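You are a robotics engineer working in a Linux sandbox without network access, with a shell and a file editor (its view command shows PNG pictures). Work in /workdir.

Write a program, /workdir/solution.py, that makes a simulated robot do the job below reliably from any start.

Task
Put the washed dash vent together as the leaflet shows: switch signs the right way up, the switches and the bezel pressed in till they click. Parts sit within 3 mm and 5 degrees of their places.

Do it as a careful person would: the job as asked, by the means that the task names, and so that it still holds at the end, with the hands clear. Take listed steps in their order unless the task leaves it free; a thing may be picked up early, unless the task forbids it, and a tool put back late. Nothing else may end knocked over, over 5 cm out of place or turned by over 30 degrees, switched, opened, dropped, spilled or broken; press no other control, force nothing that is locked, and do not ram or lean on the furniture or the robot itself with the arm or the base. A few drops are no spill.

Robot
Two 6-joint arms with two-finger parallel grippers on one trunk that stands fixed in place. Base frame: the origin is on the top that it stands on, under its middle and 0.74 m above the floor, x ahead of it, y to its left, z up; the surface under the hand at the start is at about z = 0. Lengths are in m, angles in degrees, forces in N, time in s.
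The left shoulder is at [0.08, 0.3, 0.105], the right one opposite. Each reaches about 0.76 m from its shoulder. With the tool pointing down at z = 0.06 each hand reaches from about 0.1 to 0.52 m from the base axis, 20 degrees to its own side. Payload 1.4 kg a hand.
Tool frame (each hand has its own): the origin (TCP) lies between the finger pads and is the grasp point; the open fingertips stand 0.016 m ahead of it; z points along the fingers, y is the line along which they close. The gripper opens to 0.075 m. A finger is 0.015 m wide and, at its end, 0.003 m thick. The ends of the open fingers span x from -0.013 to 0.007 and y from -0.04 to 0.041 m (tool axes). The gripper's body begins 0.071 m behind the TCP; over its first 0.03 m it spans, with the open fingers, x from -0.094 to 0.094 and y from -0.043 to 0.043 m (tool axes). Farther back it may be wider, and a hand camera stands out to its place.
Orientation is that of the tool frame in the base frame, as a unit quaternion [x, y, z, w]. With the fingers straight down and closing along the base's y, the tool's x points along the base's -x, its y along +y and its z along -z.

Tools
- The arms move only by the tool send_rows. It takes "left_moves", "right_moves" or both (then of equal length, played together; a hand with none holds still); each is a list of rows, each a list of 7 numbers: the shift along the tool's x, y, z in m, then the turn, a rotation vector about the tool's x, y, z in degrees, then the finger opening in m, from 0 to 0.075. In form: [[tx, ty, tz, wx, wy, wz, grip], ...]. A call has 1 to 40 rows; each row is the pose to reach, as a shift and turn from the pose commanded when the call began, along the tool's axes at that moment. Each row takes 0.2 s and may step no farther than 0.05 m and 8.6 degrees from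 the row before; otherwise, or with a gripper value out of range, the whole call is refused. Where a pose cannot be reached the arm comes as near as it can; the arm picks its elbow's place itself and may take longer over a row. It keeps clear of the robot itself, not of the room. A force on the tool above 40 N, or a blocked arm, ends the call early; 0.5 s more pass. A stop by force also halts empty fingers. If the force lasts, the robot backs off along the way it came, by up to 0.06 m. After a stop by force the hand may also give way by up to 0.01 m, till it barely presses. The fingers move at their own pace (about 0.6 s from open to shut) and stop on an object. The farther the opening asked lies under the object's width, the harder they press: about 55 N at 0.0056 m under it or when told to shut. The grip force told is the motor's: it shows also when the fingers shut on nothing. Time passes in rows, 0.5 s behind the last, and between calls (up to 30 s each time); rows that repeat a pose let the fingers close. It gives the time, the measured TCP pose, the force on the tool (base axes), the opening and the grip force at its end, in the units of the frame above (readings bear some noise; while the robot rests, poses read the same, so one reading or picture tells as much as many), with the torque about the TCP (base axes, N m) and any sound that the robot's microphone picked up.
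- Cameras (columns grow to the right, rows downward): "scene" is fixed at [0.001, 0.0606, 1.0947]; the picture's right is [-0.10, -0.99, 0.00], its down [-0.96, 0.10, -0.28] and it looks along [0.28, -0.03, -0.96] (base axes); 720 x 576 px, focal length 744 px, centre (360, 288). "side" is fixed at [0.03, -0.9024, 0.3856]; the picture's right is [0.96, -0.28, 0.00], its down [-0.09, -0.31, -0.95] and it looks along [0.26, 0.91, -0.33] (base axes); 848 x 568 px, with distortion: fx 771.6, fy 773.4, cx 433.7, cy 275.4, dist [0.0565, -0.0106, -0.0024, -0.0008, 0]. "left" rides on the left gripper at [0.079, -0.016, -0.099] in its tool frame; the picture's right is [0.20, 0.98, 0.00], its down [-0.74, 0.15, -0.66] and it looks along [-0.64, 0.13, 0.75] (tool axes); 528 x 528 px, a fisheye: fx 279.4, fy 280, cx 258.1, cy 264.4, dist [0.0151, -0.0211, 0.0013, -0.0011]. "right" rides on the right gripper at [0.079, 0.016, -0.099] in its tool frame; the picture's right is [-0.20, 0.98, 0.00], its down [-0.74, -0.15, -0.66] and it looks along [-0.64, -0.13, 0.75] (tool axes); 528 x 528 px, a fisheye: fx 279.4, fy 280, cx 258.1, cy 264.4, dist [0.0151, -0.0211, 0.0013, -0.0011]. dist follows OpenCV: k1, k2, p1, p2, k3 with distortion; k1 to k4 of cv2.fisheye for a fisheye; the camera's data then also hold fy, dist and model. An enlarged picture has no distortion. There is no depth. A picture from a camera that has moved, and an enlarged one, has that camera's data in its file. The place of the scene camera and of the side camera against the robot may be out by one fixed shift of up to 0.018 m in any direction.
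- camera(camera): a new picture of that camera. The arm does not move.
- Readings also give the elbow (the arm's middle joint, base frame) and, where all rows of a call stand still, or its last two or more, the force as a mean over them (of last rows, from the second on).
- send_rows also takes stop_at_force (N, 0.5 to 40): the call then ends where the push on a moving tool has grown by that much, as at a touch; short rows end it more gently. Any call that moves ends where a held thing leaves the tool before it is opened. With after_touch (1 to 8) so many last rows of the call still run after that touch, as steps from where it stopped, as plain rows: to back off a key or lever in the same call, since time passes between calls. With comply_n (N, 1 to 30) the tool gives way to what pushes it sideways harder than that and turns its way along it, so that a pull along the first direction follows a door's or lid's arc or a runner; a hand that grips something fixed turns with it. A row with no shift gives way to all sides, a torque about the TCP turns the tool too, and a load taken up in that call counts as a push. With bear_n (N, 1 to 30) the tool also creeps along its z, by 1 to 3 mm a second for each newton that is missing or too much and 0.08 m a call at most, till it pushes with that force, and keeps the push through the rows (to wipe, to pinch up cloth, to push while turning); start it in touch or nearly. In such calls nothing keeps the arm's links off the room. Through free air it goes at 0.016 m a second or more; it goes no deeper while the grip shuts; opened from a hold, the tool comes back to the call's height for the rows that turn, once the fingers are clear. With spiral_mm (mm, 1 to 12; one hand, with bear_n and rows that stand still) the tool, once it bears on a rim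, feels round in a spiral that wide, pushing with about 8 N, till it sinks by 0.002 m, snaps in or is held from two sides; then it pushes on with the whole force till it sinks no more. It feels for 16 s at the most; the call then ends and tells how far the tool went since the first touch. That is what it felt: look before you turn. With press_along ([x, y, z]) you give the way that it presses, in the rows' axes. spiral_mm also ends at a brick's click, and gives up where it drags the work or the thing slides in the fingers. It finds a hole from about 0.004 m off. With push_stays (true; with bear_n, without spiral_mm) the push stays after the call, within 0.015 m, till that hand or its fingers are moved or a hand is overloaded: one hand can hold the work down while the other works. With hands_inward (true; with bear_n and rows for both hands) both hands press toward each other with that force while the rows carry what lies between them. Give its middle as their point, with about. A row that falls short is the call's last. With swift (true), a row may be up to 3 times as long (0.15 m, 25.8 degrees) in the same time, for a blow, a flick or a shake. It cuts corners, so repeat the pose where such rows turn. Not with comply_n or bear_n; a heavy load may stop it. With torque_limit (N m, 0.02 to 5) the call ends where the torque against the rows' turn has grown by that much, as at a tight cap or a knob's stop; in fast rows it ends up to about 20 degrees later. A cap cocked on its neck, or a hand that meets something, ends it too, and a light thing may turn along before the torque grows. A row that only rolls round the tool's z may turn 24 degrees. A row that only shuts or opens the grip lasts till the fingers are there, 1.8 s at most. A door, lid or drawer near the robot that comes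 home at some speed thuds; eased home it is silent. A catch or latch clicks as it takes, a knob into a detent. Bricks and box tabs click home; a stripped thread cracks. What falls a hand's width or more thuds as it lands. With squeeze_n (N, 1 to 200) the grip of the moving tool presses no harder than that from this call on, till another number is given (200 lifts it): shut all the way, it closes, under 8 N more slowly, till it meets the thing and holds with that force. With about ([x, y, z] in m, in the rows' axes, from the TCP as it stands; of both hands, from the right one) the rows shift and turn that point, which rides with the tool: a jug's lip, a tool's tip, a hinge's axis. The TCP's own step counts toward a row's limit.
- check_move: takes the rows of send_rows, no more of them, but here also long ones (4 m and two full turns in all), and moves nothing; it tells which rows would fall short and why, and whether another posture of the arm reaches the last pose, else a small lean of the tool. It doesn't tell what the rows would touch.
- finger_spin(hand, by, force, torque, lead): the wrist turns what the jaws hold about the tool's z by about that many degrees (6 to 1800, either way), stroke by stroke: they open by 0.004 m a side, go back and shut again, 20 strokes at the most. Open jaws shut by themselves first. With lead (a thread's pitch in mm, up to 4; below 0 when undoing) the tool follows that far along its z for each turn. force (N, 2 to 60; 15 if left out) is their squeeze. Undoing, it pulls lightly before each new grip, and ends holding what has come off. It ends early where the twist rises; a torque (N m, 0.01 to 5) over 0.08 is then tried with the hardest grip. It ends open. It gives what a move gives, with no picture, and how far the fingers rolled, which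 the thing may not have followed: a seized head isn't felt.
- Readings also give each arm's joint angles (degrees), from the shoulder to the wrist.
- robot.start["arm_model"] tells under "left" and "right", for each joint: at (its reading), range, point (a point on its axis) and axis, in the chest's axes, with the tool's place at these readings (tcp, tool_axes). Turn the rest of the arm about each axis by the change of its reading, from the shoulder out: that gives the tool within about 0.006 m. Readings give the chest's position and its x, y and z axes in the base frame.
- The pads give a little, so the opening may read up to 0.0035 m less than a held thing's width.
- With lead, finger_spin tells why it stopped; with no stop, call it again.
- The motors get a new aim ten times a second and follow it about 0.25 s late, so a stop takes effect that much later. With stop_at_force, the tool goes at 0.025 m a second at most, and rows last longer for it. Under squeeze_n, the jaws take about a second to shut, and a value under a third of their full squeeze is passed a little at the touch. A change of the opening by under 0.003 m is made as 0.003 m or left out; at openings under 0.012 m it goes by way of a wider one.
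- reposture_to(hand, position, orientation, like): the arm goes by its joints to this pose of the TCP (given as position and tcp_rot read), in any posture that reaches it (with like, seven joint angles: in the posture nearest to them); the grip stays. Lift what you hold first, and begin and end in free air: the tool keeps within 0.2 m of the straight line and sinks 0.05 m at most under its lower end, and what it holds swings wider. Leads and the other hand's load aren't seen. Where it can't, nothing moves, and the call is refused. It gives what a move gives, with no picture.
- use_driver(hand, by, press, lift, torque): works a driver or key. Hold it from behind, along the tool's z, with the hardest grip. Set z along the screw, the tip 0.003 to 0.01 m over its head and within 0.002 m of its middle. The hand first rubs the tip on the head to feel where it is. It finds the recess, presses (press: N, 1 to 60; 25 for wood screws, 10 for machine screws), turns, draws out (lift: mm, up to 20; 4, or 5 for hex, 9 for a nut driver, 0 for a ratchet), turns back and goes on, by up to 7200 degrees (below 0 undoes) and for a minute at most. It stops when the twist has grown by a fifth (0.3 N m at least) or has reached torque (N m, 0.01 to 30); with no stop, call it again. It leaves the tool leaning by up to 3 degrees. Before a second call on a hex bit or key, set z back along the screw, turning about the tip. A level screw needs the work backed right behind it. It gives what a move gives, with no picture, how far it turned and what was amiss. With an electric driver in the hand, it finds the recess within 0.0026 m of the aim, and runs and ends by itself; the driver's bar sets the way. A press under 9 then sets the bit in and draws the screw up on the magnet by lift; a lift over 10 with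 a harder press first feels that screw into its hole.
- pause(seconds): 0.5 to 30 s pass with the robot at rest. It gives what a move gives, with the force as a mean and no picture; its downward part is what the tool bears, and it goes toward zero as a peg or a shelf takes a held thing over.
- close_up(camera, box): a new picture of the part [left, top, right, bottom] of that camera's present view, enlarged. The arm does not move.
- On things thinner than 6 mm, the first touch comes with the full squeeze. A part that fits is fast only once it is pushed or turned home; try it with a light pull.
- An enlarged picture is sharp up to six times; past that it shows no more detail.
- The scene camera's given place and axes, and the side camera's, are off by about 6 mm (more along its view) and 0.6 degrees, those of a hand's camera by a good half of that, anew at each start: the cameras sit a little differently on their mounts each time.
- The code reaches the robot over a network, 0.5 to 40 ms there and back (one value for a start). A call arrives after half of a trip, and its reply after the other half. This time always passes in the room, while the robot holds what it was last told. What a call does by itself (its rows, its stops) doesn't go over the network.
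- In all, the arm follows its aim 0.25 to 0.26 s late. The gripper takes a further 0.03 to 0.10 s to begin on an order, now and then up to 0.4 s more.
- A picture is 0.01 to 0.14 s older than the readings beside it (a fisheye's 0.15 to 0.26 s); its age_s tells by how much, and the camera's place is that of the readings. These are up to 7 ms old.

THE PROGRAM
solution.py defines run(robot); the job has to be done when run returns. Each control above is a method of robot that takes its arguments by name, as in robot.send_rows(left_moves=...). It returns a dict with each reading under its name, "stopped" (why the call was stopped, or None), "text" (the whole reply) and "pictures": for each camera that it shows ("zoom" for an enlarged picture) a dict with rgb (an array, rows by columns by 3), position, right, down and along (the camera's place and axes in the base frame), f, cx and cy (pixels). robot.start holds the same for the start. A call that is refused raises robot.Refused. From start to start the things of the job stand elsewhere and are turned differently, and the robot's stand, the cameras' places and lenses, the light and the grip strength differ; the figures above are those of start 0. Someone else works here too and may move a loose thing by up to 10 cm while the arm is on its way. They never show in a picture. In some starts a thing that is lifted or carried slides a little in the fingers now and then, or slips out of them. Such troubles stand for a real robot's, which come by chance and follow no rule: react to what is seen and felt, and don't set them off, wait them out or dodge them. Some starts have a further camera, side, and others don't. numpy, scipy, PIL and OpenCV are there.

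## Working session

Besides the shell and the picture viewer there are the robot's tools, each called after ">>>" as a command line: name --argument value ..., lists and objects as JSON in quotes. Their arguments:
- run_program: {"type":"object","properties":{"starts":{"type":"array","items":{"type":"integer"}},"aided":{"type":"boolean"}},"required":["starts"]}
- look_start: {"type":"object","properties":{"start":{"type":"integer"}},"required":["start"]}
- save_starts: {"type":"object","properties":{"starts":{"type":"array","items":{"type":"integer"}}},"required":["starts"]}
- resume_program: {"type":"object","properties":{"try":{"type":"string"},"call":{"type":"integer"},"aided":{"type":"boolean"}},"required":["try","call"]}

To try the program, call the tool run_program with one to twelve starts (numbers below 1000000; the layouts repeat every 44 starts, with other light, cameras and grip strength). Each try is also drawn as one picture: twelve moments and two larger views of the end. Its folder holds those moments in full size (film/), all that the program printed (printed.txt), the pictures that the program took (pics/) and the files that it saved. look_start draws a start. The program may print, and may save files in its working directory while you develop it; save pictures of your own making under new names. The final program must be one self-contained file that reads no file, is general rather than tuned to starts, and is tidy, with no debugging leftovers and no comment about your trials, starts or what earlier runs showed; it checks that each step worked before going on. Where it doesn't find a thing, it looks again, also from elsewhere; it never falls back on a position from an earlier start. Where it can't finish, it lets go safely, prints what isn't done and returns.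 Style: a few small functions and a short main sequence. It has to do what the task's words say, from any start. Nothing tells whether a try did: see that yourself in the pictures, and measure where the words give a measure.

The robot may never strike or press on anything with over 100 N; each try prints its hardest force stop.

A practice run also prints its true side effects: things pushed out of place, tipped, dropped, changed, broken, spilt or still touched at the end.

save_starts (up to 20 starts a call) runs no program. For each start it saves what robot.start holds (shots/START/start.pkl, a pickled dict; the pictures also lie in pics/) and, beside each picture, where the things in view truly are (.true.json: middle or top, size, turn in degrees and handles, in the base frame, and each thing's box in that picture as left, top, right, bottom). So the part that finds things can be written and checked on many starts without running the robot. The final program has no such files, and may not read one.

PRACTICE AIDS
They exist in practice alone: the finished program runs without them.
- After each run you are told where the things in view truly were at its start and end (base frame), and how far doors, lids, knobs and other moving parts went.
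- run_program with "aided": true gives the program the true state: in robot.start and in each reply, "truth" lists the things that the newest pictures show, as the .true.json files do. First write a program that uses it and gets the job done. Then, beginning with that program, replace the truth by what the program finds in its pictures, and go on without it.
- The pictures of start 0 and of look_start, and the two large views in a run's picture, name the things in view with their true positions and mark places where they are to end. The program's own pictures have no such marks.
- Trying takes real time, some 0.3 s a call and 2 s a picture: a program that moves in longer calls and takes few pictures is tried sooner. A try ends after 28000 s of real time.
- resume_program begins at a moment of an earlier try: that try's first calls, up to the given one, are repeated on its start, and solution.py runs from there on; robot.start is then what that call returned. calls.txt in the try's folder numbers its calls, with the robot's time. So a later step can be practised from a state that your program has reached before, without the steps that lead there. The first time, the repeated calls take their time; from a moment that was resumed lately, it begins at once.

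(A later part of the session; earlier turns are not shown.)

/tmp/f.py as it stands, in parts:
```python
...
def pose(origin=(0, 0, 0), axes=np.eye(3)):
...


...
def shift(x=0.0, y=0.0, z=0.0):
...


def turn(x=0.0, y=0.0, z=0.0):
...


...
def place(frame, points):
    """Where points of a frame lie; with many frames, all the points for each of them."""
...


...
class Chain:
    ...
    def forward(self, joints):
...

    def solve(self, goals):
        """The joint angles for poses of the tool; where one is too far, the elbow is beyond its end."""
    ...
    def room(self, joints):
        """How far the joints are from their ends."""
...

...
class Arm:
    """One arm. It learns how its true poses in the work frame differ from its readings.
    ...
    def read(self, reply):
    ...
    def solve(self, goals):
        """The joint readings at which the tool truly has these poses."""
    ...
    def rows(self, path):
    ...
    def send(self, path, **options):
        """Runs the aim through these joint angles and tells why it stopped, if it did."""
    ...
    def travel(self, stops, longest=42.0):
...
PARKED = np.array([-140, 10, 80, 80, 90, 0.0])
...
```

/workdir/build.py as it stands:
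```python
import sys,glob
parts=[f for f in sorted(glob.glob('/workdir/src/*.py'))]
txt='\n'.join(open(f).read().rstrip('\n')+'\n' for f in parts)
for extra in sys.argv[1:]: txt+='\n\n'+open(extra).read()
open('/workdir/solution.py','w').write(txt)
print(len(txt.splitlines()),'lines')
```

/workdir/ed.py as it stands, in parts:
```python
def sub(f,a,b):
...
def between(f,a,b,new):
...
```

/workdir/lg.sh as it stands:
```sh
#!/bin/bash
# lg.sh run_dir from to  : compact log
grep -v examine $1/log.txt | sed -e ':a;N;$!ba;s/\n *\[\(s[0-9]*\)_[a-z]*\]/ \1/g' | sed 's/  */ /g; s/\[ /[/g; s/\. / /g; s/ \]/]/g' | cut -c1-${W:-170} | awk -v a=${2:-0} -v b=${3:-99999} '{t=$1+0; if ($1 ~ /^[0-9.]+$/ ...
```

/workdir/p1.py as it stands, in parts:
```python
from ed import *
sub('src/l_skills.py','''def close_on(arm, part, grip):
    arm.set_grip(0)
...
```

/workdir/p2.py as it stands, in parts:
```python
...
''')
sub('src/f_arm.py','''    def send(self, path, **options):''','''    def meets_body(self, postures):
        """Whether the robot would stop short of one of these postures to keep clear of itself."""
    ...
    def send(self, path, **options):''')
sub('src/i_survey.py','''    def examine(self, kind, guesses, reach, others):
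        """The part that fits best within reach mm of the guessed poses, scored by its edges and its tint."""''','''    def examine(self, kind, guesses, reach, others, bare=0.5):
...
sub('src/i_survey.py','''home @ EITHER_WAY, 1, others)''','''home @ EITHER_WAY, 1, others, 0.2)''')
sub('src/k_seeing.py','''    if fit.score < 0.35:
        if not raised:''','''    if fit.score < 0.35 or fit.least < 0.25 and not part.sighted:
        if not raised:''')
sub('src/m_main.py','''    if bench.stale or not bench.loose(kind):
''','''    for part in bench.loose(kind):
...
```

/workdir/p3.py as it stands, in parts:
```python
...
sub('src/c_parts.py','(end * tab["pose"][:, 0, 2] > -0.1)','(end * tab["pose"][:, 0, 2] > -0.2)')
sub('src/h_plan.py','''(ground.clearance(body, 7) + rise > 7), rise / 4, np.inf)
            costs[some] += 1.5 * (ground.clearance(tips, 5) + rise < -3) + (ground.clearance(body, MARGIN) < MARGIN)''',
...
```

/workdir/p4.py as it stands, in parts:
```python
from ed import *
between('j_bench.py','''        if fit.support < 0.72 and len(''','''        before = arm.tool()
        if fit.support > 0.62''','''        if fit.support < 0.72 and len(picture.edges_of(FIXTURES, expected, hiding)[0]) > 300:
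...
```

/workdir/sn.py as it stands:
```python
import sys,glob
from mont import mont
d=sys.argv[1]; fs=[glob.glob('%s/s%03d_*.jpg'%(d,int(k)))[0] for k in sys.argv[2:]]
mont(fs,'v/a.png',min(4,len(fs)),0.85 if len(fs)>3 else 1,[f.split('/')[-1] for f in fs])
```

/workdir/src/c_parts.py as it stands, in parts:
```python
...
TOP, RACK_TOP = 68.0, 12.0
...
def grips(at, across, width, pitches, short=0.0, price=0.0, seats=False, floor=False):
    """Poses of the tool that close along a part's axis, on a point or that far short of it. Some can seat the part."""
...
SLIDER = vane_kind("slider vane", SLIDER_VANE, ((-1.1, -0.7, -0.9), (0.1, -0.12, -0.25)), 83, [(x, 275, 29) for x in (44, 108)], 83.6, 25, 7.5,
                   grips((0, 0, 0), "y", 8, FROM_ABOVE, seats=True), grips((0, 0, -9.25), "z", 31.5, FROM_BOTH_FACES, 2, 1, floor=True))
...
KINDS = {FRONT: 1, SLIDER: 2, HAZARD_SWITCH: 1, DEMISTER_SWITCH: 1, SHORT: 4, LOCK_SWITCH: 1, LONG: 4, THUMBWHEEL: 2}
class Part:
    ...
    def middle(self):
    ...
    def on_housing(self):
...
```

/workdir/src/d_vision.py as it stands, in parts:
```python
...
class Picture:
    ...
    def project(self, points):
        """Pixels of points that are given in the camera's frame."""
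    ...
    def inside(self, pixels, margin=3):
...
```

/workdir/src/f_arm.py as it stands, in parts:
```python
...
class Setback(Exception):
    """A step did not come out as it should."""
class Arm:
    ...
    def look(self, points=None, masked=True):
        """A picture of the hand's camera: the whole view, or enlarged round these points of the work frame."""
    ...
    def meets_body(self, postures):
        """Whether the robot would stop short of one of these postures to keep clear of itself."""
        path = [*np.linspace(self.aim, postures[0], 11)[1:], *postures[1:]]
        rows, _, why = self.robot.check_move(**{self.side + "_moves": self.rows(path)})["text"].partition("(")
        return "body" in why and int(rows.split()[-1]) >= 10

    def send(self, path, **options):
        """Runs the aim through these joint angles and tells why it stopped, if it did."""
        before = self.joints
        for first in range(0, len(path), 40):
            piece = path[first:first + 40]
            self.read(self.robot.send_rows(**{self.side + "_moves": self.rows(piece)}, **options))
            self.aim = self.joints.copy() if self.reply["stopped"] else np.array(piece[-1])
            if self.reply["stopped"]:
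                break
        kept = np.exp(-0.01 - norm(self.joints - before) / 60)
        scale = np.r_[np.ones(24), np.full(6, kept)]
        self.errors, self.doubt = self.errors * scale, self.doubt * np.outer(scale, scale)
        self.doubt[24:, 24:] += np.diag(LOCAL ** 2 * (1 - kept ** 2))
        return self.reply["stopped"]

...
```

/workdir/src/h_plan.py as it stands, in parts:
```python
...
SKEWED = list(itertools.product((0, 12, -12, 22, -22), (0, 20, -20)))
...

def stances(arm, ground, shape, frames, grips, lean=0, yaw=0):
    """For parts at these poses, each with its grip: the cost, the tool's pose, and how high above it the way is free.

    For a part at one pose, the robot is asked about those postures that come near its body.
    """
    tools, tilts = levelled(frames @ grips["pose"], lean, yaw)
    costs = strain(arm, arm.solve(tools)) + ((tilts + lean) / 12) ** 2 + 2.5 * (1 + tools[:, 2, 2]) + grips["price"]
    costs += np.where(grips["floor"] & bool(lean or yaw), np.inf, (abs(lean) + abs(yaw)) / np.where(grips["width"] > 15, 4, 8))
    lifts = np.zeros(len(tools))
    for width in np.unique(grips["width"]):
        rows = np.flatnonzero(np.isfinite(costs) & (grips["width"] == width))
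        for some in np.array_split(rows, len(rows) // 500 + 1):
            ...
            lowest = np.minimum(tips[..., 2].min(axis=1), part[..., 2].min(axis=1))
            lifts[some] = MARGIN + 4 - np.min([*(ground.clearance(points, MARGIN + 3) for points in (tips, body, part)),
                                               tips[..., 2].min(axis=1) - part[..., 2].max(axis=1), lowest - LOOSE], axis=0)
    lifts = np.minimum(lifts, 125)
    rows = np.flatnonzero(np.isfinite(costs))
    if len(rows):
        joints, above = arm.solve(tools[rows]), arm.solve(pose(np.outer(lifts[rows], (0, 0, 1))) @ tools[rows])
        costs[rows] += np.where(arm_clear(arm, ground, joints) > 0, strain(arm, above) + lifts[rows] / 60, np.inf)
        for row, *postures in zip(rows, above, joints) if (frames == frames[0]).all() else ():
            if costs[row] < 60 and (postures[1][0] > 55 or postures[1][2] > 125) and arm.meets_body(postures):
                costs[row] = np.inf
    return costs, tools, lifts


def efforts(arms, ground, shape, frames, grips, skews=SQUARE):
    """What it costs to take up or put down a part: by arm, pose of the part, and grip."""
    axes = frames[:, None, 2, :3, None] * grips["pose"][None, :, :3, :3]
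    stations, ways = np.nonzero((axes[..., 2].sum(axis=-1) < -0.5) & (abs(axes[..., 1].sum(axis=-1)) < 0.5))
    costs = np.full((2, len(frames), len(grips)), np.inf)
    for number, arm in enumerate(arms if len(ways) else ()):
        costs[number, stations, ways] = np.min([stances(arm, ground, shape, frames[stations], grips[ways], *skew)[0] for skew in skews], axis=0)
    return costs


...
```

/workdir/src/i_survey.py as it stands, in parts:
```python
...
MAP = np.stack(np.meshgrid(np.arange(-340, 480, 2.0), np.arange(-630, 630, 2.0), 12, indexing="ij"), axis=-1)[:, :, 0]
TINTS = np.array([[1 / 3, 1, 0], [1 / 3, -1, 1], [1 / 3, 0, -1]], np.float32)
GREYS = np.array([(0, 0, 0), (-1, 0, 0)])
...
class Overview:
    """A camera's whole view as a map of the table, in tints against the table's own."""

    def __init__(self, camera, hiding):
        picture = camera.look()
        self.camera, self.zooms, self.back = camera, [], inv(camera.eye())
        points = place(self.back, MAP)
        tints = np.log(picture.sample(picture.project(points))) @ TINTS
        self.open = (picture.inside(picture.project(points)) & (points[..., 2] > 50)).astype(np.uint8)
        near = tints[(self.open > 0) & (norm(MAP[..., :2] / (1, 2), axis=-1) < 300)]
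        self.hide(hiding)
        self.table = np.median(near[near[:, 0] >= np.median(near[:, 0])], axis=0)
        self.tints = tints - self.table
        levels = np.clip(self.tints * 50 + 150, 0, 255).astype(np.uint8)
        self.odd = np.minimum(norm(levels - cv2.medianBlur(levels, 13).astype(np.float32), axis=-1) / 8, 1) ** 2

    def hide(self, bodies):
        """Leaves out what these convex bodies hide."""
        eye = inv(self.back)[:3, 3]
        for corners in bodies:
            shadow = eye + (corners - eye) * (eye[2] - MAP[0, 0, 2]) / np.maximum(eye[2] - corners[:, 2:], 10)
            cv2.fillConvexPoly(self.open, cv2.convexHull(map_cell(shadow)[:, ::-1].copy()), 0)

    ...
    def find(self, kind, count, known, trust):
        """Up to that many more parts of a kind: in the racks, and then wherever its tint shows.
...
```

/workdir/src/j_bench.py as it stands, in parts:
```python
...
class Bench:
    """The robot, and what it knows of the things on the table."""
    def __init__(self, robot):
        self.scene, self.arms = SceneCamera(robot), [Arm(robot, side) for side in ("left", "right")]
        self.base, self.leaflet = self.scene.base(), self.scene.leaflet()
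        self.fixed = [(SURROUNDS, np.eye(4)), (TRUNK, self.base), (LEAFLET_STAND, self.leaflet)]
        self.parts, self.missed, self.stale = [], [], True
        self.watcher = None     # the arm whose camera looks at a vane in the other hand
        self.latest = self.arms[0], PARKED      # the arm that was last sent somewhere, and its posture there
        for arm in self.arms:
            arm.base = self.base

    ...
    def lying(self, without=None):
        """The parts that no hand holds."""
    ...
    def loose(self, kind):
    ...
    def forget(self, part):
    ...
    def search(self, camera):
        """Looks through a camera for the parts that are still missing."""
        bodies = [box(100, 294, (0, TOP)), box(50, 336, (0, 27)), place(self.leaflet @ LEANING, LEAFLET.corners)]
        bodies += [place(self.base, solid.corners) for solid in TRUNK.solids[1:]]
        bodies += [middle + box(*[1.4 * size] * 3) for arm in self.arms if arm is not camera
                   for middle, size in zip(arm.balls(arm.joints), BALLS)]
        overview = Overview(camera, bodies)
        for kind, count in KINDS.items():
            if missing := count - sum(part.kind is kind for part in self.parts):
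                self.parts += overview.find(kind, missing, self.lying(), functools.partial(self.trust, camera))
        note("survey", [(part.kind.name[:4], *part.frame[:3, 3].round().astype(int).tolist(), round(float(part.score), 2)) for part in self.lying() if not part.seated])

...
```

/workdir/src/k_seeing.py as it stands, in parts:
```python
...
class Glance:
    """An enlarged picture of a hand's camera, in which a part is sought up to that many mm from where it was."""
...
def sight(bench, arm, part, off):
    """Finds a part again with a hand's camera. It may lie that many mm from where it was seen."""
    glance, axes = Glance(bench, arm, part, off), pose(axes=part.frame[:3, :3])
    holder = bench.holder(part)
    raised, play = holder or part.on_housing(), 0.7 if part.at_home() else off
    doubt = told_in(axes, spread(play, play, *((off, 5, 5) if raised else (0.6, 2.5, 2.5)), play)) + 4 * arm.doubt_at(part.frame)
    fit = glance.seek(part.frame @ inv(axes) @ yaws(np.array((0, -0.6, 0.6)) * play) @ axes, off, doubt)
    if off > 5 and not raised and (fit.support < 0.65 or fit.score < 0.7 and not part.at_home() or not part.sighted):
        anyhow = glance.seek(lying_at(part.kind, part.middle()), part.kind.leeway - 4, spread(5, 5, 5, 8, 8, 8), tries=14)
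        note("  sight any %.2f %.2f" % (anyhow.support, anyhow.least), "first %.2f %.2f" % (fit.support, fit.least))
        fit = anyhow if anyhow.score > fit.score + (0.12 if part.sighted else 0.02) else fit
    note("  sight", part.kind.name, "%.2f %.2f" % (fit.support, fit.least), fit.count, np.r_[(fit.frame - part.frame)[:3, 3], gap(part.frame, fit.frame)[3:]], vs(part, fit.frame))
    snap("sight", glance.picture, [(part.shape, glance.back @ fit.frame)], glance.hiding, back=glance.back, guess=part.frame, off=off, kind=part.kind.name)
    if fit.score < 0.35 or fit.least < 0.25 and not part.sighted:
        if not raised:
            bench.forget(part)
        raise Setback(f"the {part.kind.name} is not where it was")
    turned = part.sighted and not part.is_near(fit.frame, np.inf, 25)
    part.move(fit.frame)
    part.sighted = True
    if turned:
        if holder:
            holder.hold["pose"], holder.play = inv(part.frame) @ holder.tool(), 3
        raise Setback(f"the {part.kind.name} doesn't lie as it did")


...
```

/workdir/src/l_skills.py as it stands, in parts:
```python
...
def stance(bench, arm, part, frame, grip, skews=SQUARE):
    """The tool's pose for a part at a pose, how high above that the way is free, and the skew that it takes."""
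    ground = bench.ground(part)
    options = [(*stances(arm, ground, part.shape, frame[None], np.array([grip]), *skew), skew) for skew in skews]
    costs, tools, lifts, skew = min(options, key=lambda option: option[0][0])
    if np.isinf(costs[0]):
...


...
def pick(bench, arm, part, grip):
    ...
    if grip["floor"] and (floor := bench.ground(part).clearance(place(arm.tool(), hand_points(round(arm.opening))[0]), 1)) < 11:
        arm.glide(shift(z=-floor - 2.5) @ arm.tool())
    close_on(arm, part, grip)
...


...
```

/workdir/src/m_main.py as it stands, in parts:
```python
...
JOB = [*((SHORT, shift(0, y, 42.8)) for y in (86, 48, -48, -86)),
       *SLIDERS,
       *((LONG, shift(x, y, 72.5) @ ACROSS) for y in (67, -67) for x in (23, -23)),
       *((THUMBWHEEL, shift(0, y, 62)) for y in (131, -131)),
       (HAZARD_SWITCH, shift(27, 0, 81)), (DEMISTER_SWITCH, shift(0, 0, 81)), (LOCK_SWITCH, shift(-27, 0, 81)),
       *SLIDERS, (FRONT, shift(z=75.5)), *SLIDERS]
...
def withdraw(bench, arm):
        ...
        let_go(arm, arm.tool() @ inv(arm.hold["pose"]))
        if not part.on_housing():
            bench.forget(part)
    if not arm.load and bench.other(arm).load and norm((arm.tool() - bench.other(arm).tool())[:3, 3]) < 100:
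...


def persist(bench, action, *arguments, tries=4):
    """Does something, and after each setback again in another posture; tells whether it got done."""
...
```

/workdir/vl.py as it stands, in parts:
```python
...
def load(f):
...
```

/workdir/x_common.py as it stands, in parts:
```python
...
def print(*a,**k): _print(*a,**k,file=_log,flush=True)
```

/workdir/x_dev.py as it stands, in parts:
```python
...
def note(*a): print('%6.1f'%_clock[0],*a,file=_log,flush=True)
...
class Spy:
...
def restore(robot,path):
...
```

```bash
cd /workdir && python3 - <<'EOF'
import pickle,re,collections
P=pickle.load(open('runs/037_start18/probe.pkl','rb'))+pickle.load(open('runs/037_start19/probe.pkl','rb'))
C=collections.Counter(); ex={}
for s,j,g,t in P:
    k=re.sub(r'-?\d[\d., ]*','#',t); C[k]+=1; ex[k]=t
for k,n in C.most_common(14): print(n,ex[k][:520].replace('\n',' / '))
print(len(C))
EOF
cut -c1-400 runs/036_start19/log.txt | head -20
```

```text
1592 every row is in reach
328 left hand would fall short: row 6 (row 6: the arm would meet the robot's body; short by 0.038 m and 1.0 degrees; no clear posture reaches the last pose from here)
311 right hand would fall short: row 5, 6 (row 5: the arm would meet the robot's body; short by 0.045 m and 6.0 degrees; no clear posture reaches the last pose from here)
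115 left hand would fall short: row 5, 6 (row 5: the arm would meet the robot's body; short by 0.006 m and 3.0 degrees; no clear posture reaches the last pose from here; it does with the tool turned by [-24.0, 18.0, -5.0] degrees about the base axes)
112 right hand would fall short: row 6 (row 6: the arm would meet the robot's body; short by 0.008 m and 2.0 degrees; no clear posture reaches the last pose from here; it does with the tool turned by [-11.0, 10.0, -4.0] degrees about the base axes)
80 right hand would fall short: row 6 (row 6: the arm would meet the robot's body; short by 0.009 m and 0.0 degrees; no clear posture reaches the last pose from here; it does with the tool turned by [-14.0, 5.0, 1.0] degrees about the base axes)
76 left hand would fall short: row 4, 5, 6 (row 4: the arm would meet the robot's body; short by 0.028 m and 9.0 degrees; no clear posture reaches the last pose from here; it does with the tool turned by [5.0, 13.0, 6.0] degrees about the base axes)
39 right hand would fall short: row 6 (row 6: joint 6 at its end (1 is at the shoulder); short by 0.026 m and 115.0 degrees; another posture of the arm reaches the last pose)
36 left hand would fall short: row 6 (row 6: joint 6 at its end (1 is at the shoulder); short by 0.017 m and 104.0 degrees; another posture of the arm reaches the last pose)
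27 left hand would fall short: row 6 (row 6: the arm would meet the robot's body; short by 0.026 m and 18.0 degrees; no clear posture reaches the last pose from here; it does with the tool turned by [-3.0, -24.0, -18.0] degrees about the base axes)
26 right hand would fall short: row 6 (row 6: the arm would meet the robot's body; short by 0.008 m and 4.0 degrees; no clear posture reaches the last pose from here; it does with the tool turned by [15.0, -2.0, -3.0] degrees about the base axes)
12 right hand would fall short: row 6 (row 6: the arm would meet the robot's body; short by 0.053 m and 296.0 degrees; another posture of the arm reaches the last pose)
8 left hand would fall short: row 6 (row 6: the arm would meet the robot's body; short by 0.047 m and 270.0 degrees; another posture of the arm reaches the last pose)
8 right hand would fall short: row 5, 6 (row 5: joint 6 at its end (1 is at the shoulder); short by 0.049 m and 124.0 degrees; no clear posture reaches the last pose from here; it does with the tool turned by [10.0, 9.0, 6.0] degrees about the base axes)
22
   0.0 left 74 no [ 80.8 -30.8 152.   58.8  90.  154.8]
   0.0 left 254 [ 91.2 -14.  118.9  75.1  90.  -14.8] [ 91.2  -8.4 138.   50.4  90.  -14.8] every row is in reach ['stopped', 'text', 'every row is in reach', 'truth', 'pictures']
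   0.0 left -16 [ 74.3 -19.3 122.6  76.7  90.   58.3] [ 74.3 -14.1 142.4  51.7  90.   58.3] left hand would fall short: row 8 (row 8: the arm would meet the robot's body; short by 0.007 m and 0.0 degrees; no clear posture reaches the last pose from here; it does with the tool turned by [4.0, 14.0, 0.0] degrees about the base axes) ['stopped', 'text', 'left hand would fall short', 'truth', 'picture
   0.0 left 164 [102.6 -25.6 126.4  79.2  90.  -93.4] [102.6 -21.4 147.2  54.2  90.  -93.4] left hand would fall short: row 3, 4, 5, 6, 7, 8 (row 3: joint 6 at its end (1 is at the shoulder); short by 0.037 m and 107.0 degrees; no clear posture reaches the last pose from here; it does with the tool turned by [13.0, 7.0, 0.0] degrees about the base axes) ['stopped', 'text', 'left hand would fall sh
   0.0 right 74 [ 87.6  95.8 -57.3 141.5  90.   13.6] [87.6 50.9 56.3 72.8 90.  13.6] right hand would fall short: row 1, 2, 3, 4, 8 (row 1: joint 4 at its end (1 is at the shoulder); short by 0.028 m and 3.0 degrees; no clear posture reaches the last pose from here; it does with the tool turned by [13.0, 7.0, 0.0] degrees about the base axes) ['stopped', 'text', 'right hand would fall short', 'tr
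   0.0 right 254 no [  90.6   29.9   91.7   58.3   90.  -163.4]
   0.0 right -16 [83.2 36.1 59.  84.9 90.  99.2] [83.2 37.2 80.1 62.7 90.  99.2] every row is in reach ['stopped', 'text', 'every row is in reach', 'truth', 'pictures']
   0.0 right 164 [ 94.4  43.8  46.   90.2  90.  -69.6] [ 94.4  42.7  70.9  66.5  90.  -69.6] right hand would fall short: row 3, 7, 8 (row 3: joint 4 at its end (1 is at the shoulder); short by 0.012 m and 3.0 degrees; no clear posture reaches the last pose from here; it does with the tool turned by [14.0, -4.0, 0.0] degrees about the base axes) ['stopped', 'text', 'right hand would fall short', '
```

```bash
cd /workdir && python3 - <<'EOF'
import pickle,re,collections
P=pickle.load(open('runs/037_start18/probe.pkl','rb'))+pickle.load(open('runs/037_start19/probe.pkl','rb'))
C=collections.Counter()
for s,j,g,t in P:
    if '(' in t: C[re.sub(r'-?\d[\d., ]*','#',t.split('(',1)[1].split(';')[0])+' | '+('another' if 'another posture' in t else 'none')+' | '+str('6 (' in t)]+=1
for k,n in C.most_common(): print(n,k)
EOF
grep -n "state" runs/038_start0/log.txt | tail -4; awk '$2>=1009 && $2<=1018' runs/038_start0/calls.txt | awk '{print $3}' | uniq -c; grep -n state runs/038_start26/log.txt | sed -n 4,6p;  grep -n state runs/038_start19/log.txt | tail -3
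```

```text
1075 row #: the arm would meet the robot's body | none | True
75 row #: joint #at its end (#is at the shoulder) | another | True
37 row #: joint #at its end (#is at the shoulder) | none | True
20 row #: the arm would meet the robot's body | another | True
1 row #: the arm would meet the other arm | none | True
572: 857.0 state 2755
620: 934.6 state 3140
663: 982.2 state 3354
765:1184.8 state 3759
     82 s
212: 277.3 state 1587
356: 463.8 state 1979
502: 758.4 state 2227
215: 286.0 state 1584
299: 414.1 state 1663
376: 542.8 state 1798
```

```bash
cd /workdir && python3 sn.py runs/038_start0 129 130 131 132 && ls runs/038_start0/film
```

```text
00_0s.png
01_39s.png
02_92s.png
03_140s.png
04_222s.png
05_316s.png
06_475s.png
07_656s.png
08_809s.png
09_950s.png
10_1136s.png
11_1198s.png
```

View /workdir/v/a.png

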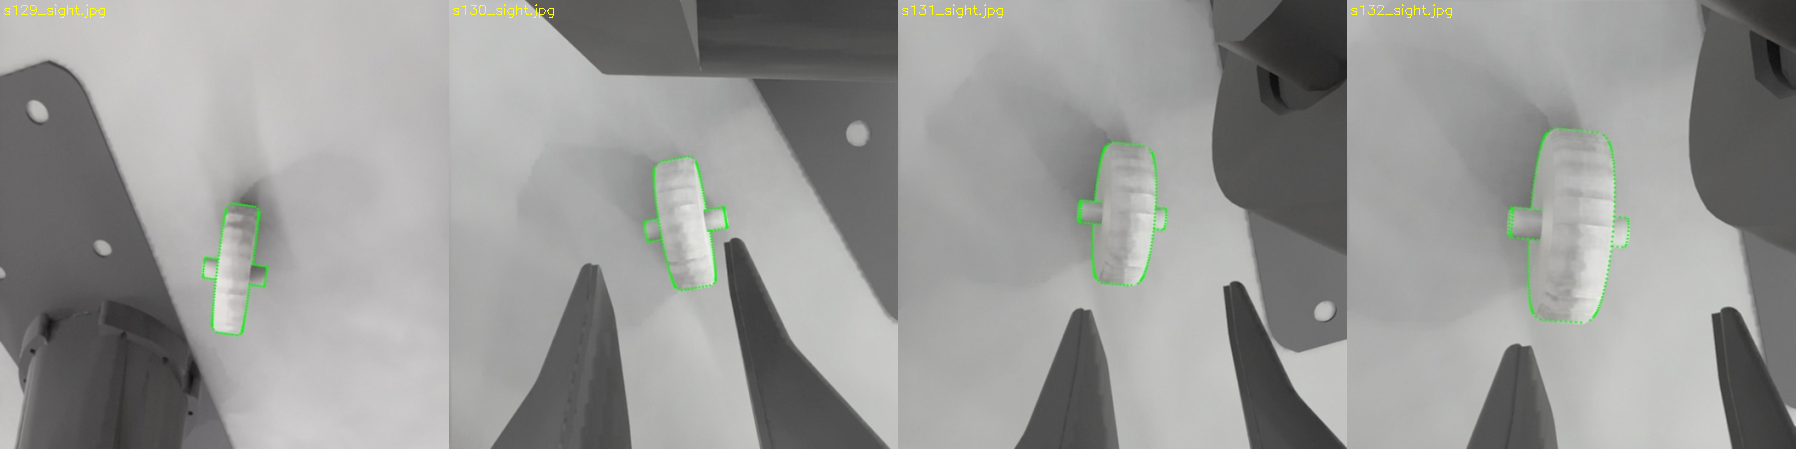

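```bash
cd /workdir && cat > x_pr.py <<'EOF'
def run(robot):
    arms=[Arm(robot,s) for s in ('left','right')]
    for a in arms: a.errors[:]=0; a.travel([PARKED])
    a=arms[1]; a.grip=21; a.travel([np.r_[0,0,100,70,90,0.]])
    def show(t): note(t,a.chain.forward(a.joints)[:3,3],'aim',a.chain.forward(a.aim)[:3,3],[l[:300] for l in a.reply['text'].splitlines() if not l.startswith(('left_','right_','chest','clock','truth'))],[k for k in a.reply if not k.startswith(('left_','right_'))])
    T=shift(260,-300,60)@turn(y=180); a.travel([a.solve(T)]); show('start')
    path=[a.solve(shift(x=-d)@T@turn(y=d/6)) for d in range(10,151,10)]; note([round(float(a.chain.room(j))) for j in path],path[-1])
    note(robot.check_move(right_moves=a.rows(path))['text'])
    a.send(path+[path[-1]]*2); show('in')
    a.send([a.aim]*3); show('still')
    robot_rows=[[0,0,-0.01*k,0,0,0,0.021] for k in (1,2,3,4,4,4)]
    a.read(robot.send_rows(right_moves=robot_rows)); show('back 40 along z')
    robot_rows=[[-0.01*k,0,0,0,0,0,0.021] for k in (1,2,3,4,5,6,7,8,8,8)]
    a.read(robot.send_rows(right_moves=robot_rows)); show('80 along -x')
EOF
python3 build.py x_dev.py x_pr.py
```

```text
1996 lines
```

>>> run_program --starts '[1]' --aided true

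```text
start 1: the program ran to its end; ended at 24 s after 9 calls; force stops 0; side effects: none; picture: runs/039_start1/film.png
truly, at the start (base frame, m): short vane middle [0.24, -0.245, 0.016], turned -90.0 degrees; short vane middle [0.272, -0.245, 0.016], turned -90.0 degrees; short vane middle [0.304, -0.245, 0.016], turned -90.0 degrees; short vane middle [0.336, -0.245, 0.016], turned -90.0 degrees; long vane middle [0.25, 0.305, 0.017], turned -90.0 degrees; long vane middle [0.282, 0.305, 0.017], turned -90.0 degrees; long vane middle [0.346, 0.305, 0.017], turned -90.0 degrees; long vane middle [0.41, 0.305, 0.017], turned -90.0 degrees; slider vane middle [0.484, 0.371, 0.004], turned -5.0 degrees; slider vane middle [0.494, 0.3, 0.004], turned 34.0 degrees; vent thumbwheel middle [0.553, -0.334, 0.015], turned -55.0 degrees; vent thumbwheel middle [0.424, -0.417, 0.015], turned 134.0 degrees; hazard switch middle [0.53, -0.247, 0.014], turned 131.0 degrees; demister switch middle [0.422, -0.345, 0.014], turned -143.0 degrees; lock switch middle [0.52, -0.138, 0.014], turned -95.0 degrees; vent bezel middle [0.446, 0.055, 0.009], turned -83.0 degrees
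truly, at the end (base frame, m): short vane middle [0.24, -0.245, 0.016], turned -90.0 degrees; short vane middle [0.272, -0.245, 0.016], turned -90.0 degrees; short vane middle [0.304, -0.245, 0.016], turned -90.0 degrees; short vane middle [0.336, -0.245, 0.016], turned -90.0 degrees; long vane middle [0.25, 0.305, 0.017], turned -90.0 degrees; long vane middle [0.282, 0.305, 0.017], turned -90.0 degrees; long vane middle [0.346, 0.305, 0.017], turned -90.0 degrees; long vane middle [0.41, 0.305, 0.017], turned -90.0 degrees; slider vane middle [0.484, 0.371, 0.004], turned -5.0 degrees; slider vane middle [0.494, 0.3, 0.004], turned 34.0 degrees; vent thumbwheel middle [0.553, -0.334, 0.015], turned -55.0 degrees; vent thumbwheel middle [0.424, -0.417, 0.015], turned 134.0 degrees; hazard switch middle [0.53, -0.247, 0.014], turned 131.0 degrees; demister switch middle [0.422, -0.345, 0.014], turned -143.0 degrees; lock switch middle [0.52, -0.138, 0.014], turned -95.0 degrees; vent bezel middle [0.446, 0.055, 0.009], turned -83.0 degrees
```

```bash
cd /workdir && cut -c1-700 runs/039_start1/log.txt
```

```text
   0.0 start [ 262.4 -301.2   62.6] aim [ 260.2 -300.    60.2] ["right joints allow a turn about the tool's z of: [120.0, -120.0]"] ['stopped', 'text', 'clock', "right joints allow a turn about the tool's z of", 'chest position', 'chest axes', 'truth', 'pictures']
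   0.0 [26, 25, 23, 22, 21, 20, 19, 17, 16, 15, 14, 13, 13, 12, 11] [  0.  -12.8 140.8  77.1  90.    0. ]
   0.0 right hand would fall short: row 10, 11, 12, 13, 14, 15 (row 10: the arm would meet the robot's body; short by 0.013 m and 2.0 degrees; no clear posture reaches the last pose from here)
   0.0 in [ 175. -300.   59.] aim [ 110. -300.   60.] ["right hand out of reach, approached as far as the arm can: row 10 (row 10: the arm would meet the robot's body; short by 0.011 m and 2.0 degrees)", "right joints allow a turn about the tool's z of: [130.0, 0.0]"] ['stopped', 'text', 'clock', 'right hand out of reach, approached as far as the arm can', "right joints allow a turn about the tool's z of", 'chest position', 'chest axes', 'truth', 'pictures']
   0.0 still [ 174.9 -300.    58.9] aim [ 110. -300.   60.] ["right joints allow a turn about the tool's z of: [130.0, 0.0]"] ['stopped', 'text', 'clock', "right joints allow a turn about the tool's z of", 'chest position', 'chest axes', 'truth', 'pictures']
   0.0 back 40 along z [ 180.3 -300.2   95. ] aim [ 110. -300.   60.] ["right joints allow a turn about the tool's z of: [120.0, -120.0]"] ['stopped', 'text', 'clock', "right joints allow a turn about the tool's z of", 'chest position', 'chest axes', 'truth', 'pictures']
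   0.0 80 along -x [ 254.8 -299.6   78.8] aim [ 110. -300.   60.] ["right joints allow a turn about the tool's z of: [120.0, -120.0]"] ['stopped', 'text', 'clock', "right joints allow a turn about the tool's z of", 'chest position', 'chest axes', 'truth', 'pictures']
```

```bash
cd /workdir && cat > p5.py <<'EOF'
from ed import *
sub('f_arm.py','''            self.aim = self.joints.copy() if self.reply["stopped"] else np.array(piece[-1])
            if self.reply["stopped"]:
                break
''','''            self.aim = np.array(piece[-1])
            if self.reply["stopped"] or "out of reach" in self.reply["text"]:
                note("   short", self.reply["stopped"], self.joints, self.aim)
                self.aim = self.joints.copy()
                break
''')
sub('f_arm.py','''        rows, _, why = self.robot.check_move(**{self.side + "_moves": self.rows(path)})["text"].partition("(")
        return "body" in why and int(rows.split()[-1]) >= 10''','''        rows, _, why = self.robot.check_move(**{self.side + "_moves": self.rows(path)})["text"].partition("(")
        return bool(why) and int(rows.split()[-1]) >= 10 and "another posture" not in why and "other arm" not in why''')
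sub('h_plan.py','''def stances(arm, ground, shape, frames, grips, lean=0, yaw=0):''','''def stances(arm, ground, shape, frames, grips, lean=0, yaw=0, ask=False):''')
sub('h_plan.py','''    For a part at one pose, the robot is asked about those postures that come near its body.''','''    With ask, the robot is asked about those postures that come near its body.''')
sub('h_plan.py','''if (frames == frames[0]).all() else ():''','''if ask else ():''')
sub('h_plan.py','''        costs[number, stations, ways] = np.min([stances(arm, ground, shape, frames[stations], grips[ways], *skew)[0] for skew in skews], axis=0)''',
'''        costs[number, stations, ways] = np.min([stances(arm, ground, shape, frames[stations], grips[ways], *skew, skews is SKEWED)[0]
                                                for skew in skews], axis=0)''')
sub('l_skills.py','np.array([grip]), *skew), skew)','np.array([grip]), *skew, skews is SKEWED), skew)')
sub('l_skills.py','shift(z=-floor - 2.5)','shift(z=-floor - 3.5)')
sub('k_seeing.py','''    glance, axes = Glance(bench, arm, part, off), pose(''','''    part.frame = shift(z=max(0, -part.corners()[:, 2].min())) @ part.frame
    glance, axes = Glance(bench, arm, part, off), pose(''')
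# dropped parts
sub('i_survey.py','''TINTS = np.array''','''ON_TOP = (abs(MAP[..., :2]) < (50, 147)).all(axis=-1)
MAP[ON_TOP, 2] = TOP + 6
TINTS = np.array''')
sub('i_survey.py','''        self.open = (picture.inside(picture.project(points)) & (points[..., 2] > 50)).astype(np.uint8)
        near = tints[(self.open > 0) & (norm(MAP[..., :2] / (1, 2), axis=-1) < 300)]
        self.hide(hiding)
''','''        self.shown = picture.inside(picture.project(points)) & (points[..., 2] > 50)
        near = tints[self.shown & (norm(MAP[..., :2] / (1, 2), axis=-1) < 300)]
''')
sub('i_survey.py','''    def __init__(self, camera, hiding):
        picture = camera.look()
        self.camera, self.zooms, self.back = camera, [], inv(camera.eye())''','''    def __init__(self, camera):
        picture = camera.look()
        self.camera, self.zooms, self.back = camera, [], inv(camera.eye())
        self.open, self.level = None, None''')
sub('i_survey.py','''    def hide(self, bodies):
        """Leaves out what these convex bodies hide."""
        eye = inv(self.back)[:3, 3]
        for corners in bodies:
            shadow = eye + (corners - eye) * (eye[2] - MAP[0, 0, 2]) /''','''    def keep_to(self, region, bodies):
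        """Narrows the search to what shows of a level region of the map among these convex bodies."""
        self.open, self.level = (self.shown & region).astype(np.uint8), MAP[region][0, 2]
        self.hide(bodies)

    def hide(self, bodies):
        eye = inv(self.back)[:3, 3]
        for corners in bodies:
            shadow = eye + (corners - eye) * (eye[2] - self.level) /''')
between('j_bench.py','''        overview = Overview(camera, bodies)''','''        note("survey"''','''        seated = [place(part.frame, solid.corners) for part in self.parts if part.seated for solid in part.shape.solids]
        overview = Overview(camera)
        for region, hiding in [(~ON_TOP, bodies), (ON_TOP, seated)][:1 + self.dropped]:
            overview.keep_to(region, hiding)
            for kind, count in KINDS.items():
                if missing := count - sum(part.kind is kind for part in self.parts):
                    self.parts += overview.find(kind, missing, self.lying(), functools.partial(self.trust, camera))
''')
sub('j_bench.py','''        """Looks through a camera for the parts that are still missing."""''','''        """Looks through a camera for the parts that are still missing; after a drop, also on top of the housing."""''')
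sub('j_bench.py','self.parts, self.missed, self.stale = [], [], True','self.parts, self.missed, self.stale, self.dropped = [], [], True, False')
sub('m_main.py','''        if not part.on_housing():
            bench.forget(part)''','''        bench.dropped = True
        if not part.on_housing() or part.middle()[2] > TOP + 40:
            bench.forget(part)''')
sub('k_seeing.py','''    bench.forget(part)
    raise Setback(f"the {part.kind.name} is not to be seen on the housing")''','''    bench.forget(part)
    bench.dropped = True
    raise Setback(f"the {part.kind.name} is not to be seen on the housing")''')
EOF
python3 p5.py && cat > x_res.py <<'EOF'
STATES={0:('038_start0',3354,11,12),26:('038_start26',1979,5,6),19:('038_start19',1798,5,6)}
def run(robot):
    t=[t for t in robot.start.get('truth',[])]; c=robot.start['clock']; n=0 if c>900 else 26 if c<500 else 19
    run_,state,first,last=STATES[n]
    bench=restore(Spy(robot),'/workdir/runs/%s/state_%s.pkl'%(run_,state)); bench.watcher=None; bench.dropped=n==19
    if n==19:
        for p in bench.loose(SLIDER): bench.forget(p)
    for step in JOB[first:last]:
        if not persist(bench,install,*step,tries=8): break
    for arm in bench.arms: persist(bench,Bench.park,arm)
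EOF
python3 build.py x_dev.py x_r1.py x_res.py
```

```text
2015 lines
```

>>> resume_program --try "038_start0" --call 3354 --aided true

```text
start 0: the program ran to its end; ended at 1144 s after 429 calls; force stops 0; side effects: none; picture: runs/040_start0/film.png
truly, at the start (base frame, m): short vane middle [0.24, -0.245, 0.016], turned -90.0 degrees; short vane middle [0.272, -0.245, 0.016], turned -90.0 degrees; short vane middle [0.304, -0.245, 0.016], turned -90.0 degrees; short vane middle [0.336, -0.245, 0.016], turned -90.0 degrees; long vane middle [0.25, 0.305, 0.017], turned -90.0 degrees; long vane middle [0.282, 0.305, 0.017], turned -90.0 degrees; long vane middle [0.346, 0.305, 0.017], turned -90.0 degrees; long vane middle [0.41, 0.305, 0.017], turned -90.0 degrees; slider vane middle [0.045, 0.116, 0.004], turned 163.0 degrees; slider vane middle [0.512, 0.361, 0.004], turned -80.0 degrees; vent thumbwheel middle [0.184, -0.027, 0.015], turned -65.0 degrees; vent thumbwheel middle [0.125, -0.254, 0.015], turned -21.0 degrees; hazard switch middle [0.491, -0.252, 0.014], turned 159.0 degrees; demister switch middle [0.302, -0.417, 0.014], turned 41.0 degrees; lock switch middle [0.431, -0.153, 0.014], turned -171.0 degrees; vent bezel middle [0.412, 0.044, 0.009], turned -89.0 degrees
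truly, at the end (base frame, m): short vane middle [0.269, 0.116, 0.031], turned 180.0 degrees; short vane middle [0.27, 0.078, 0.031], turned 180.0 degrees; short vane middle [0.27, -0.056, 0.031], turned 180.0 degrees; short vane middle [0.27, -0.018, 0.031], turned 0.0 degrees; long vane middle [0.293, -0.037, 0.06], turned -90.0 degrees; long vane middle [0.247, -0.037, 0.06], turned -90.0 degrees; long vane middle [0.247, 0.096, 0.06], turned 90.0 degrees; long vane middle [0.293, 0.097, 0.06], turned 90.0 degrees; slider vane middle [0.27, -0.038, 0.063], turned 90.0 degrees; slider vane middle [0.27, 0.097, 0.063], turned 90.0 degrees; vent thumbwheel middle [0.27, 0.161, 0.062], turned 91.0 degrees; vent thumbwheel middle [0.27, -0.101, 0.062], turned 91.0 degrees; hazard switch middle [0.491, -0.252, 0.014], turned 159.0 degrees; demister switch middle [0.302, -0.417, 0.014], turned 41.0 degrees; lock switch middle [0.431, -0.153, 0.014], turned -171.0 degrees; vent bezel middle [0.412, 0.044, 0.009], turned -89.0 degrees
setback: the right hand doesn't get to the thumbwheel
setback: the right arm fell short (None)
setback: the left hand missed the thumbwheel
```

>>> resume_program --try "038_start19" --call 1798 --aided true

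```text
start 19: the program ran to its end; ended at 691 s after 109 calls; force stops 0; side effects: none; picture: runs/041_start19/film.png
truly, at the start (base frame, m): short vane middle [0.24, -0.245, 0.016], turned -90.0 degrees; short vane middle [0.272, -0.245, 0.016], turned -90.0 degrees; short vane middle [0.304, -0.245, 0.016], turned -90.0 degrees; short vane middle [0.336, -0.245, 0.016], turned -90.0 degrees; long vane middle [0.25, 0.305, 0.017], turned -90.0 degrees; long vane middle [0.282, 0.305, 0.017], turned -90.0 degrees; long vane middle [0.346, 0.305, 0.017], turned -90.0 degrees; long vane middle [0.41, 0.305, 0.017], turned -90.0 degrees; slider vane middle [0.396, 0.217, 0.004], turned 0.0 degrees; slider vane middle [0.068, 0.134, 0.004], turned 74.0 degrees; vent thumbwheel middle [0.385, -0.22, 0.019], turned -90.0 degrees; vent thumbwheel middle [0.286, -0.373, 0.015], turned -5.0 degrees; hazard switch middle [0.565, -0.216, 0.014], turned -154.0 degrees; demister switch middle [0.54, -0.275, 0.014], turned 176.0 degrees; lock switch middle [0.513, -0.193, 0.014], turned -145.0 degrees; vent bezel middle [0.428, 0.024, 0.009], turned -95.0 degrees
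truly, at the end (base frame, m): short vane middle [0.27, 0.116, 0.031], turned 180.0 degrees; short vane middle [0.27, -0.018, 0.031], turned 180.0 degrees; short vane middle [0.27, 0.078, 0.031], turned 180.0 degrees; short vane middle [0.27, -0.056, 0.031], turned 0.0 degrees; long vane middle [0.25, 0.305, 0.017], turned -90.0 degrees; long vane middle [0.282, 0.305, 0.017], turned -90.0 degrees; long vane middle [0.346, 0.305, 0.017], turned -90.0 degrees; long vane middle [0.41, 0.305, 0.017], turned -90.0 degrees; slider vane middle [0.27, 0.098, 0.063], turned 90.0 degrees; slider vane middle [0.27, -0.038, 0.063], turned 90.0 degrees; vent thumbwheel middle [0.385, -0.22, 0.019], turned -90.0 degrees; vent thumbwheel middle [0.286, -0.373, 0.015], turned -5.0 degrees; hazard switch middle [0.565, -0.216, 0.014], turned -154.0 degrees; demister switch middle [0.54, -0.275, 0.014], turned 176.0 degrees; lock switch middle [0.513, -0.193, 0.014], turned -145.0 degrees; vent bezel middle [0.428, 0.024, 0.009], turned -95.0 degrees
```

```bash
cd /workdir && W=175 ./lg.sh runs/040_start0 0 1100 | grep -v "locate\|register\|across\|aim off" | head -48; echo;  W=175 ./lg.sh runs/041_start19 0 1100 | grep -v "locate\|register\|across\|aim off\|reach" | head -20
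```

```text
 985.6 sight any 0.69 0.66 first 0.74 0.69
 985.6 sight thumbwheel 0.74 0.69 117 [0.6 1.4 1.5 0 -0.4 -0.1] TRUE [-145 -284 15.] err [0.7 1.9 1.4] tilt 0/0 yaw -21 s001
 985.6 pick thumbwheel right [-144.3 -282.1 16.4] width 9.0 tool z [-1.9 -4.9 -8.5] (12, -20)
1007.0 sight thumbwheel 0.77 0.72 164 [-0.2 -0.6 -0.2 0.3 -1.4 -0.2] TRUE [-145 -284 15.] err [0.5 1.3 1.2] tilt 0/1 yaw -21 s002
1012.8 short None [49.4 0.8 129 82.1 97.9 2.8] [50.1 2.4 133.3 75.8 98.5 3.6]
1012.8 reach [8.8 -4.1 -19 -0.3 1.3 -0.2] lag [0 0 0 0 0 0.] short [1 1.5 5.4 -13 0.8 0.8]
1013.5 short None [49.4 0.8 129 82.1 97.9 2.8] [50.1 2.4 133.3 75.8 98.5 3.6]
1013.5 reach [8.9 -4.2 -18.9 -0.3 1.3 -0.2] lag [0 0 0 0 0 0.] short [1.1 1.5 5.4 -13 0.8 0.8]
1014.3 short None [49.4 0.8 129 82.1 97.9 2.8] [50.1 2.4 133.3 75.8 98.5 3.6]
1014.3 reach [9 -4.1 -18.9 -0.3 1.3 -0.2] lag [0 0 0 0 0 0.] short [1 1.5 5.4 -13 0.8 0.8]
1014.3 sight thumbwheel 0.77 0.74 163 [-1.3 -0.7 -0.5 -0.2 -1.2 0.1] TRUE [-145 -284 15.] err [-0.8 0.6 0.7] tilt 0/3 yaw -21 s003
1015.5 short None [49.4 0.8 129 82.1 97.9 2.8] [50.5 3.3 136.7 70.4 98.5 3.7]
1015.5 reach [15.4 -8.6 -36.5 -0.3 2.5 -0.2] lag [0 0 0 0 0 0.] short [2.3 2.9 10.3 -25.1 0.7 1]
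1016.2 short None [49.4 0.8 129 82.1 97.9 2.8] [50.5 3.3 136.7 70.4 98.5 3.7]
1016.2 reach [15.5 -8.7 -36.4 -0.3 2.6 -0.2] lag [0 0 0 0 0 0.] short [2.4 2.9 10.3 -25.1 0.7 1.1]
1017.0 short None [49.4 0.9 129 82.1 97.9 2.8] [50.5 3.3 136.7 70.4 98.5 3.7]
1017.0 reach [15.4 -8.6 -36.3 -0.3 2.6 -0.2] lag [0 0 0 0 0 0.] short [2.4 2.8 10.3 -25.1 0.7 1]
1017.0 SETBACK Setback("the right hand doesn't get to the thumbwheel") [('persist', 1894), ('install', 1863), ('advance', 1833), ('pick', 1641)]
1018.5 pick thumbwheel right [-145.8 -283.4 15.7] width 9.0 tool z [-3.4 -3.5 -8.7] (-12, 0)
1022.7 short None [49.4 0.9 129 82.1 97.9 2.8] [45.9 -1.9 128.2 84.8 88.3 -29.1]
1022.7 SETBACK Setback('the right arm fell short (None)') [('pick', 1632), ('visit', 1341), ('go', 1330), ('travel', 862)]
1024.3 plan thumbwheel cost 13.2 first 6.4
1024.3 pick thumbwheel right [-145.8 -283.4 15.7] width 29.6 tool z [-4.6 1.8 -8.7] (0, 0)
1033.2 sight thumbwheel 0.80 0.72 175 [5.3 -0.2 0.6 -0.8 -0 -0.3] TRUE [-145 -284 15.] err [4.5 0.5 1.4] tilt 0/3 yaw -21 s004
1036.1 reach [-0 -0.9 1.8 0.5 0.3 0.3] lag [-0.9 0.3 0.6 -0.4 -1.7 0.2] short [-0.1 -0.7 -0.4 0.5 -0.7 -0.8]
1037.0 reach [-0.5 -0 0.8 0.1 -0.1 -0] lag [-0.2 -0.9 -1.1 1.4 -1.4 -0.9] short [-0.2 0.1 -0.1 0.5 0.1 0.1]
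1037.0 sight thumbwheel 0.74 0.70 169 [-0.8 -0 -0.3 0.1 0.2 -0.1] TRUE [-145 -284 15.] err [3.7 0.5 1.1] tilt 0/3 yaw -21 s005
1039.0 reach [0.3 -2.1 2.7 0.4 0.4 0.2] lag [0.2 0.2 0.3 -0 -1 0.4] short [0.7 -0.8 -0.8 0.9 -0.9 0.2]
1040.0 reach [-2 -0.1 0.2 0.1 -0.1 -0] lag [0.9 -1.6 -0.6 1.5 -1.2 0.5] short [0.1 -0.6 0.4 0.5 -0.2 0.2]
1040.9 reach [0.1 -1.1 1.2 -0.1 -0.4 -0] lag [0.6 -0.6 0.2 2 -0.6 0.6] short [0.5 0.9 -0.8 0.7 -0.2 0.2]
1042.3 closed 28.5 of 29.6
1044.8 hold 0.85 0.79 127 [-0.4 -0.2 -0.1 0 -0.1 -0.1] op 28.5 TRUE [-143 -286 63.] err [2.5 0.7 1.3] tilt 1/1 yaw -21 s006
1044.8 plan thumbwheel cost 6.8 first 0.0
1044.8 hand over thumbwheel from right
1051.1 hold 0.86 0.80 126 [-0 0 -0.1 -0.1 -0.1 -0] op 28.5 TRUE [26 -30 192.] err [-1 -0.9 0.9] tilt 86/86 yaw -21 s007
1057.6 sight thumbwheel 0.80 0.75 129 [-0.3 3.8 1.2 0 0.8 -0.3] TRUE [26 -30 192.] err [-1.3 2.9 2.2] tilt 86/85 yaw -21 s008
1060.1 reach [7.5 -2.8 1.6 0.4 1 1] lag [-0.8 0.1 0.7 2.6 2.1 -2] short [-2.1 1.2 -0.3 3.6 1.3 -2.9]
1061.0 reach [4.1 -0.8 0.1 -0.1 0.6 0.6] lag [-1.4 1.1 -0.1 0.8 3 -0.6] short [-0.4 0.1 0.7 -1.3 0.9 1.3]
1062.0 reach [3.7 -3.5 0.4 0.3 0.5 1.1] lag [-1.3 0.6 1.5 0.8 2.8 0.2] short [-0.6 0.2 0.5 1.8 0.6 -0.8]
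1062.0 sight thumbwheel 0.69 0.65 129 [0.2 -0.8 -1.2 0.7 -0.1 -0.2] TRUE [25 -30 191.] err [-0.1 2.1 1.9] tilt 86/85 yaw -21 s009
1064.0 reach [5.4 -5.4 -5.9 0.6 1.1 0.7] lag [2.5 1.5 2.1 -2.8 5.3 1.8] short [1.5 0.5 1.2 -1.8 4.3 0.9]
1065.2 reach [4.6 -3.6 -4.4 0.5 1.4 0.4] lag [3.1 1.6 2.5 -1.8 7 1.5] short [0.9 0.2 0.4 0.4 4.8 -0.4]
1066.3 reach [4.4 -3.2 -3.8 0.5 1.4 0.3] lag [2.8 0.9 2.3 1.4 6.8 -1.2] short [0.6 0.2 0.1 0.7 4.6 -0.6]
1067.2 closed 1.5 of 9.0
1068.2 SETBACK Setback('the left hand missed the thumbwheel') [('install', 1863), ('advance', 1837), ('hand_over', 1687), ('close_on', 1600)]
1073.0 put down thumbwheel [85 -390 14.9]
1085.1 hold 0.78 0.75 128 [0 0 0.1 -0.1 -0.1 0] op 28.5 TRUE [84 -385 63.] err [-0.4 -0.1 1.6] tilt 1/0 yaw 90 s010
1087.4 reach [-1.1 2.2 1.7 -0.2 -0.4 0.1] lag [-0.6 1.1 0.2 -0.3 1.8 -0.9] short [0.4 0.1 -0.8 0.6 0.9 0]

 551.5 survey [('beze', 158, -6, 17, 0.91), ('haza', 295, -246, 28, 0.82), ('demi', 271, -306, 28, 0.79), ('lock', 243, -223, 28, 0.77), ('long', 140, 275, 29, 1.66), ('long',
 567.4 inspect slider vane seat 0.37 0.34 291 [0.4 0.3 -0.5 -0.7 0.2 0] TRUE [-24 22 72.] err [24 -89 -8.8] tilt 83/0 yaw 82 s001
 567.4 astray 0.85 0.83 299 [88 15.3 0.2 84.7 -4.6 -7.8] TRUE [-24 22 72.] err [-0.5 0.3 -0.1] tilt 83/84 yaw 82 s002
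 567.4 plan slider vane cost 6.7 first 1.3
 567.4 pick slider vane left [-15.3 21 72.7] width 25.0 tool z [-0 -0.3 -10] (0, 0)
 579.4 sight slider vane 0.78 0.72 273 [-0.1 0 0.4 0.1 -0.2 0] TRUE [-24 22 72.] err [-0.5 0.3 0.3] tilt 83/84 yaw 82 s003
 582.9 sight slider vane 0.73 0.72 296 [0 0 -0.1 0 0 -0.1] TRUE [-24 22 72.] err [-0.5 0.3 0.2] tilt 83/84 yaw 82 s004
 588.1 closed 23.6 of 25.0
 590.3 hold wider 0.69 0.66 249 first 0.68 0.65
 590.3 hold 0.68 0.65 249 [-0.1 -0.2 -0.9 -0.4 0.8 -1] op 23.6 TRUE [-22 24 98.] err [-0.4 0.2 1.4] tilt 83/89 yaw 83 s005
 590.3 plan slider vane cost 5.7 first 0.0
 590.3 hand over slider vane from left
 596.9 hold wider 0.79 0.75 247 first 0.72 0.67
 596.9 hold 0.72 0.67 248 [-0.2 0.1 -0 -0.5 0.2 0.7] op 23.5 TRUE [24 -26 183.] err [-0.6 0.6 1.2] tilt 52/58 yaw 13 s006
 603.6 sight slider vane 0.79 0.78 248 [-0.6 -1.5 0.4 -5.3 1.4 -1] TRUE [24 -26 183.] err [-1.3 -1.3 0.9] tilt 52/53 yaw 13 s007
 608.1 sight slider vane 0.75 0.74 248 [-0.2 0.5 -0.1 -2.1 -0.2 -0.2] TRUE [24 -26 183.] err [-1.3 -1 0.6] tilt 52/51 yaw 13 s008
 612.9 closed 7.2 of 8.0
 626.7 hold 0.84 0.74 145 [0.3 0.1 0.1 0.2 -0.2 0.3] op 7.2 TRUE [24 -26 184.] err [-1.6 -0.8 -0.4] tilt 52/51 yaw 13 s009
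 626.7 seat slider vane right [0 -67 80.] tool z [-0 1.7 -9.9]
 636.9 watcher (array([-198.8, 123 , 288]), array([39.1, -32.8, 113.2, 61.5, 69.9, 42.7]))
```

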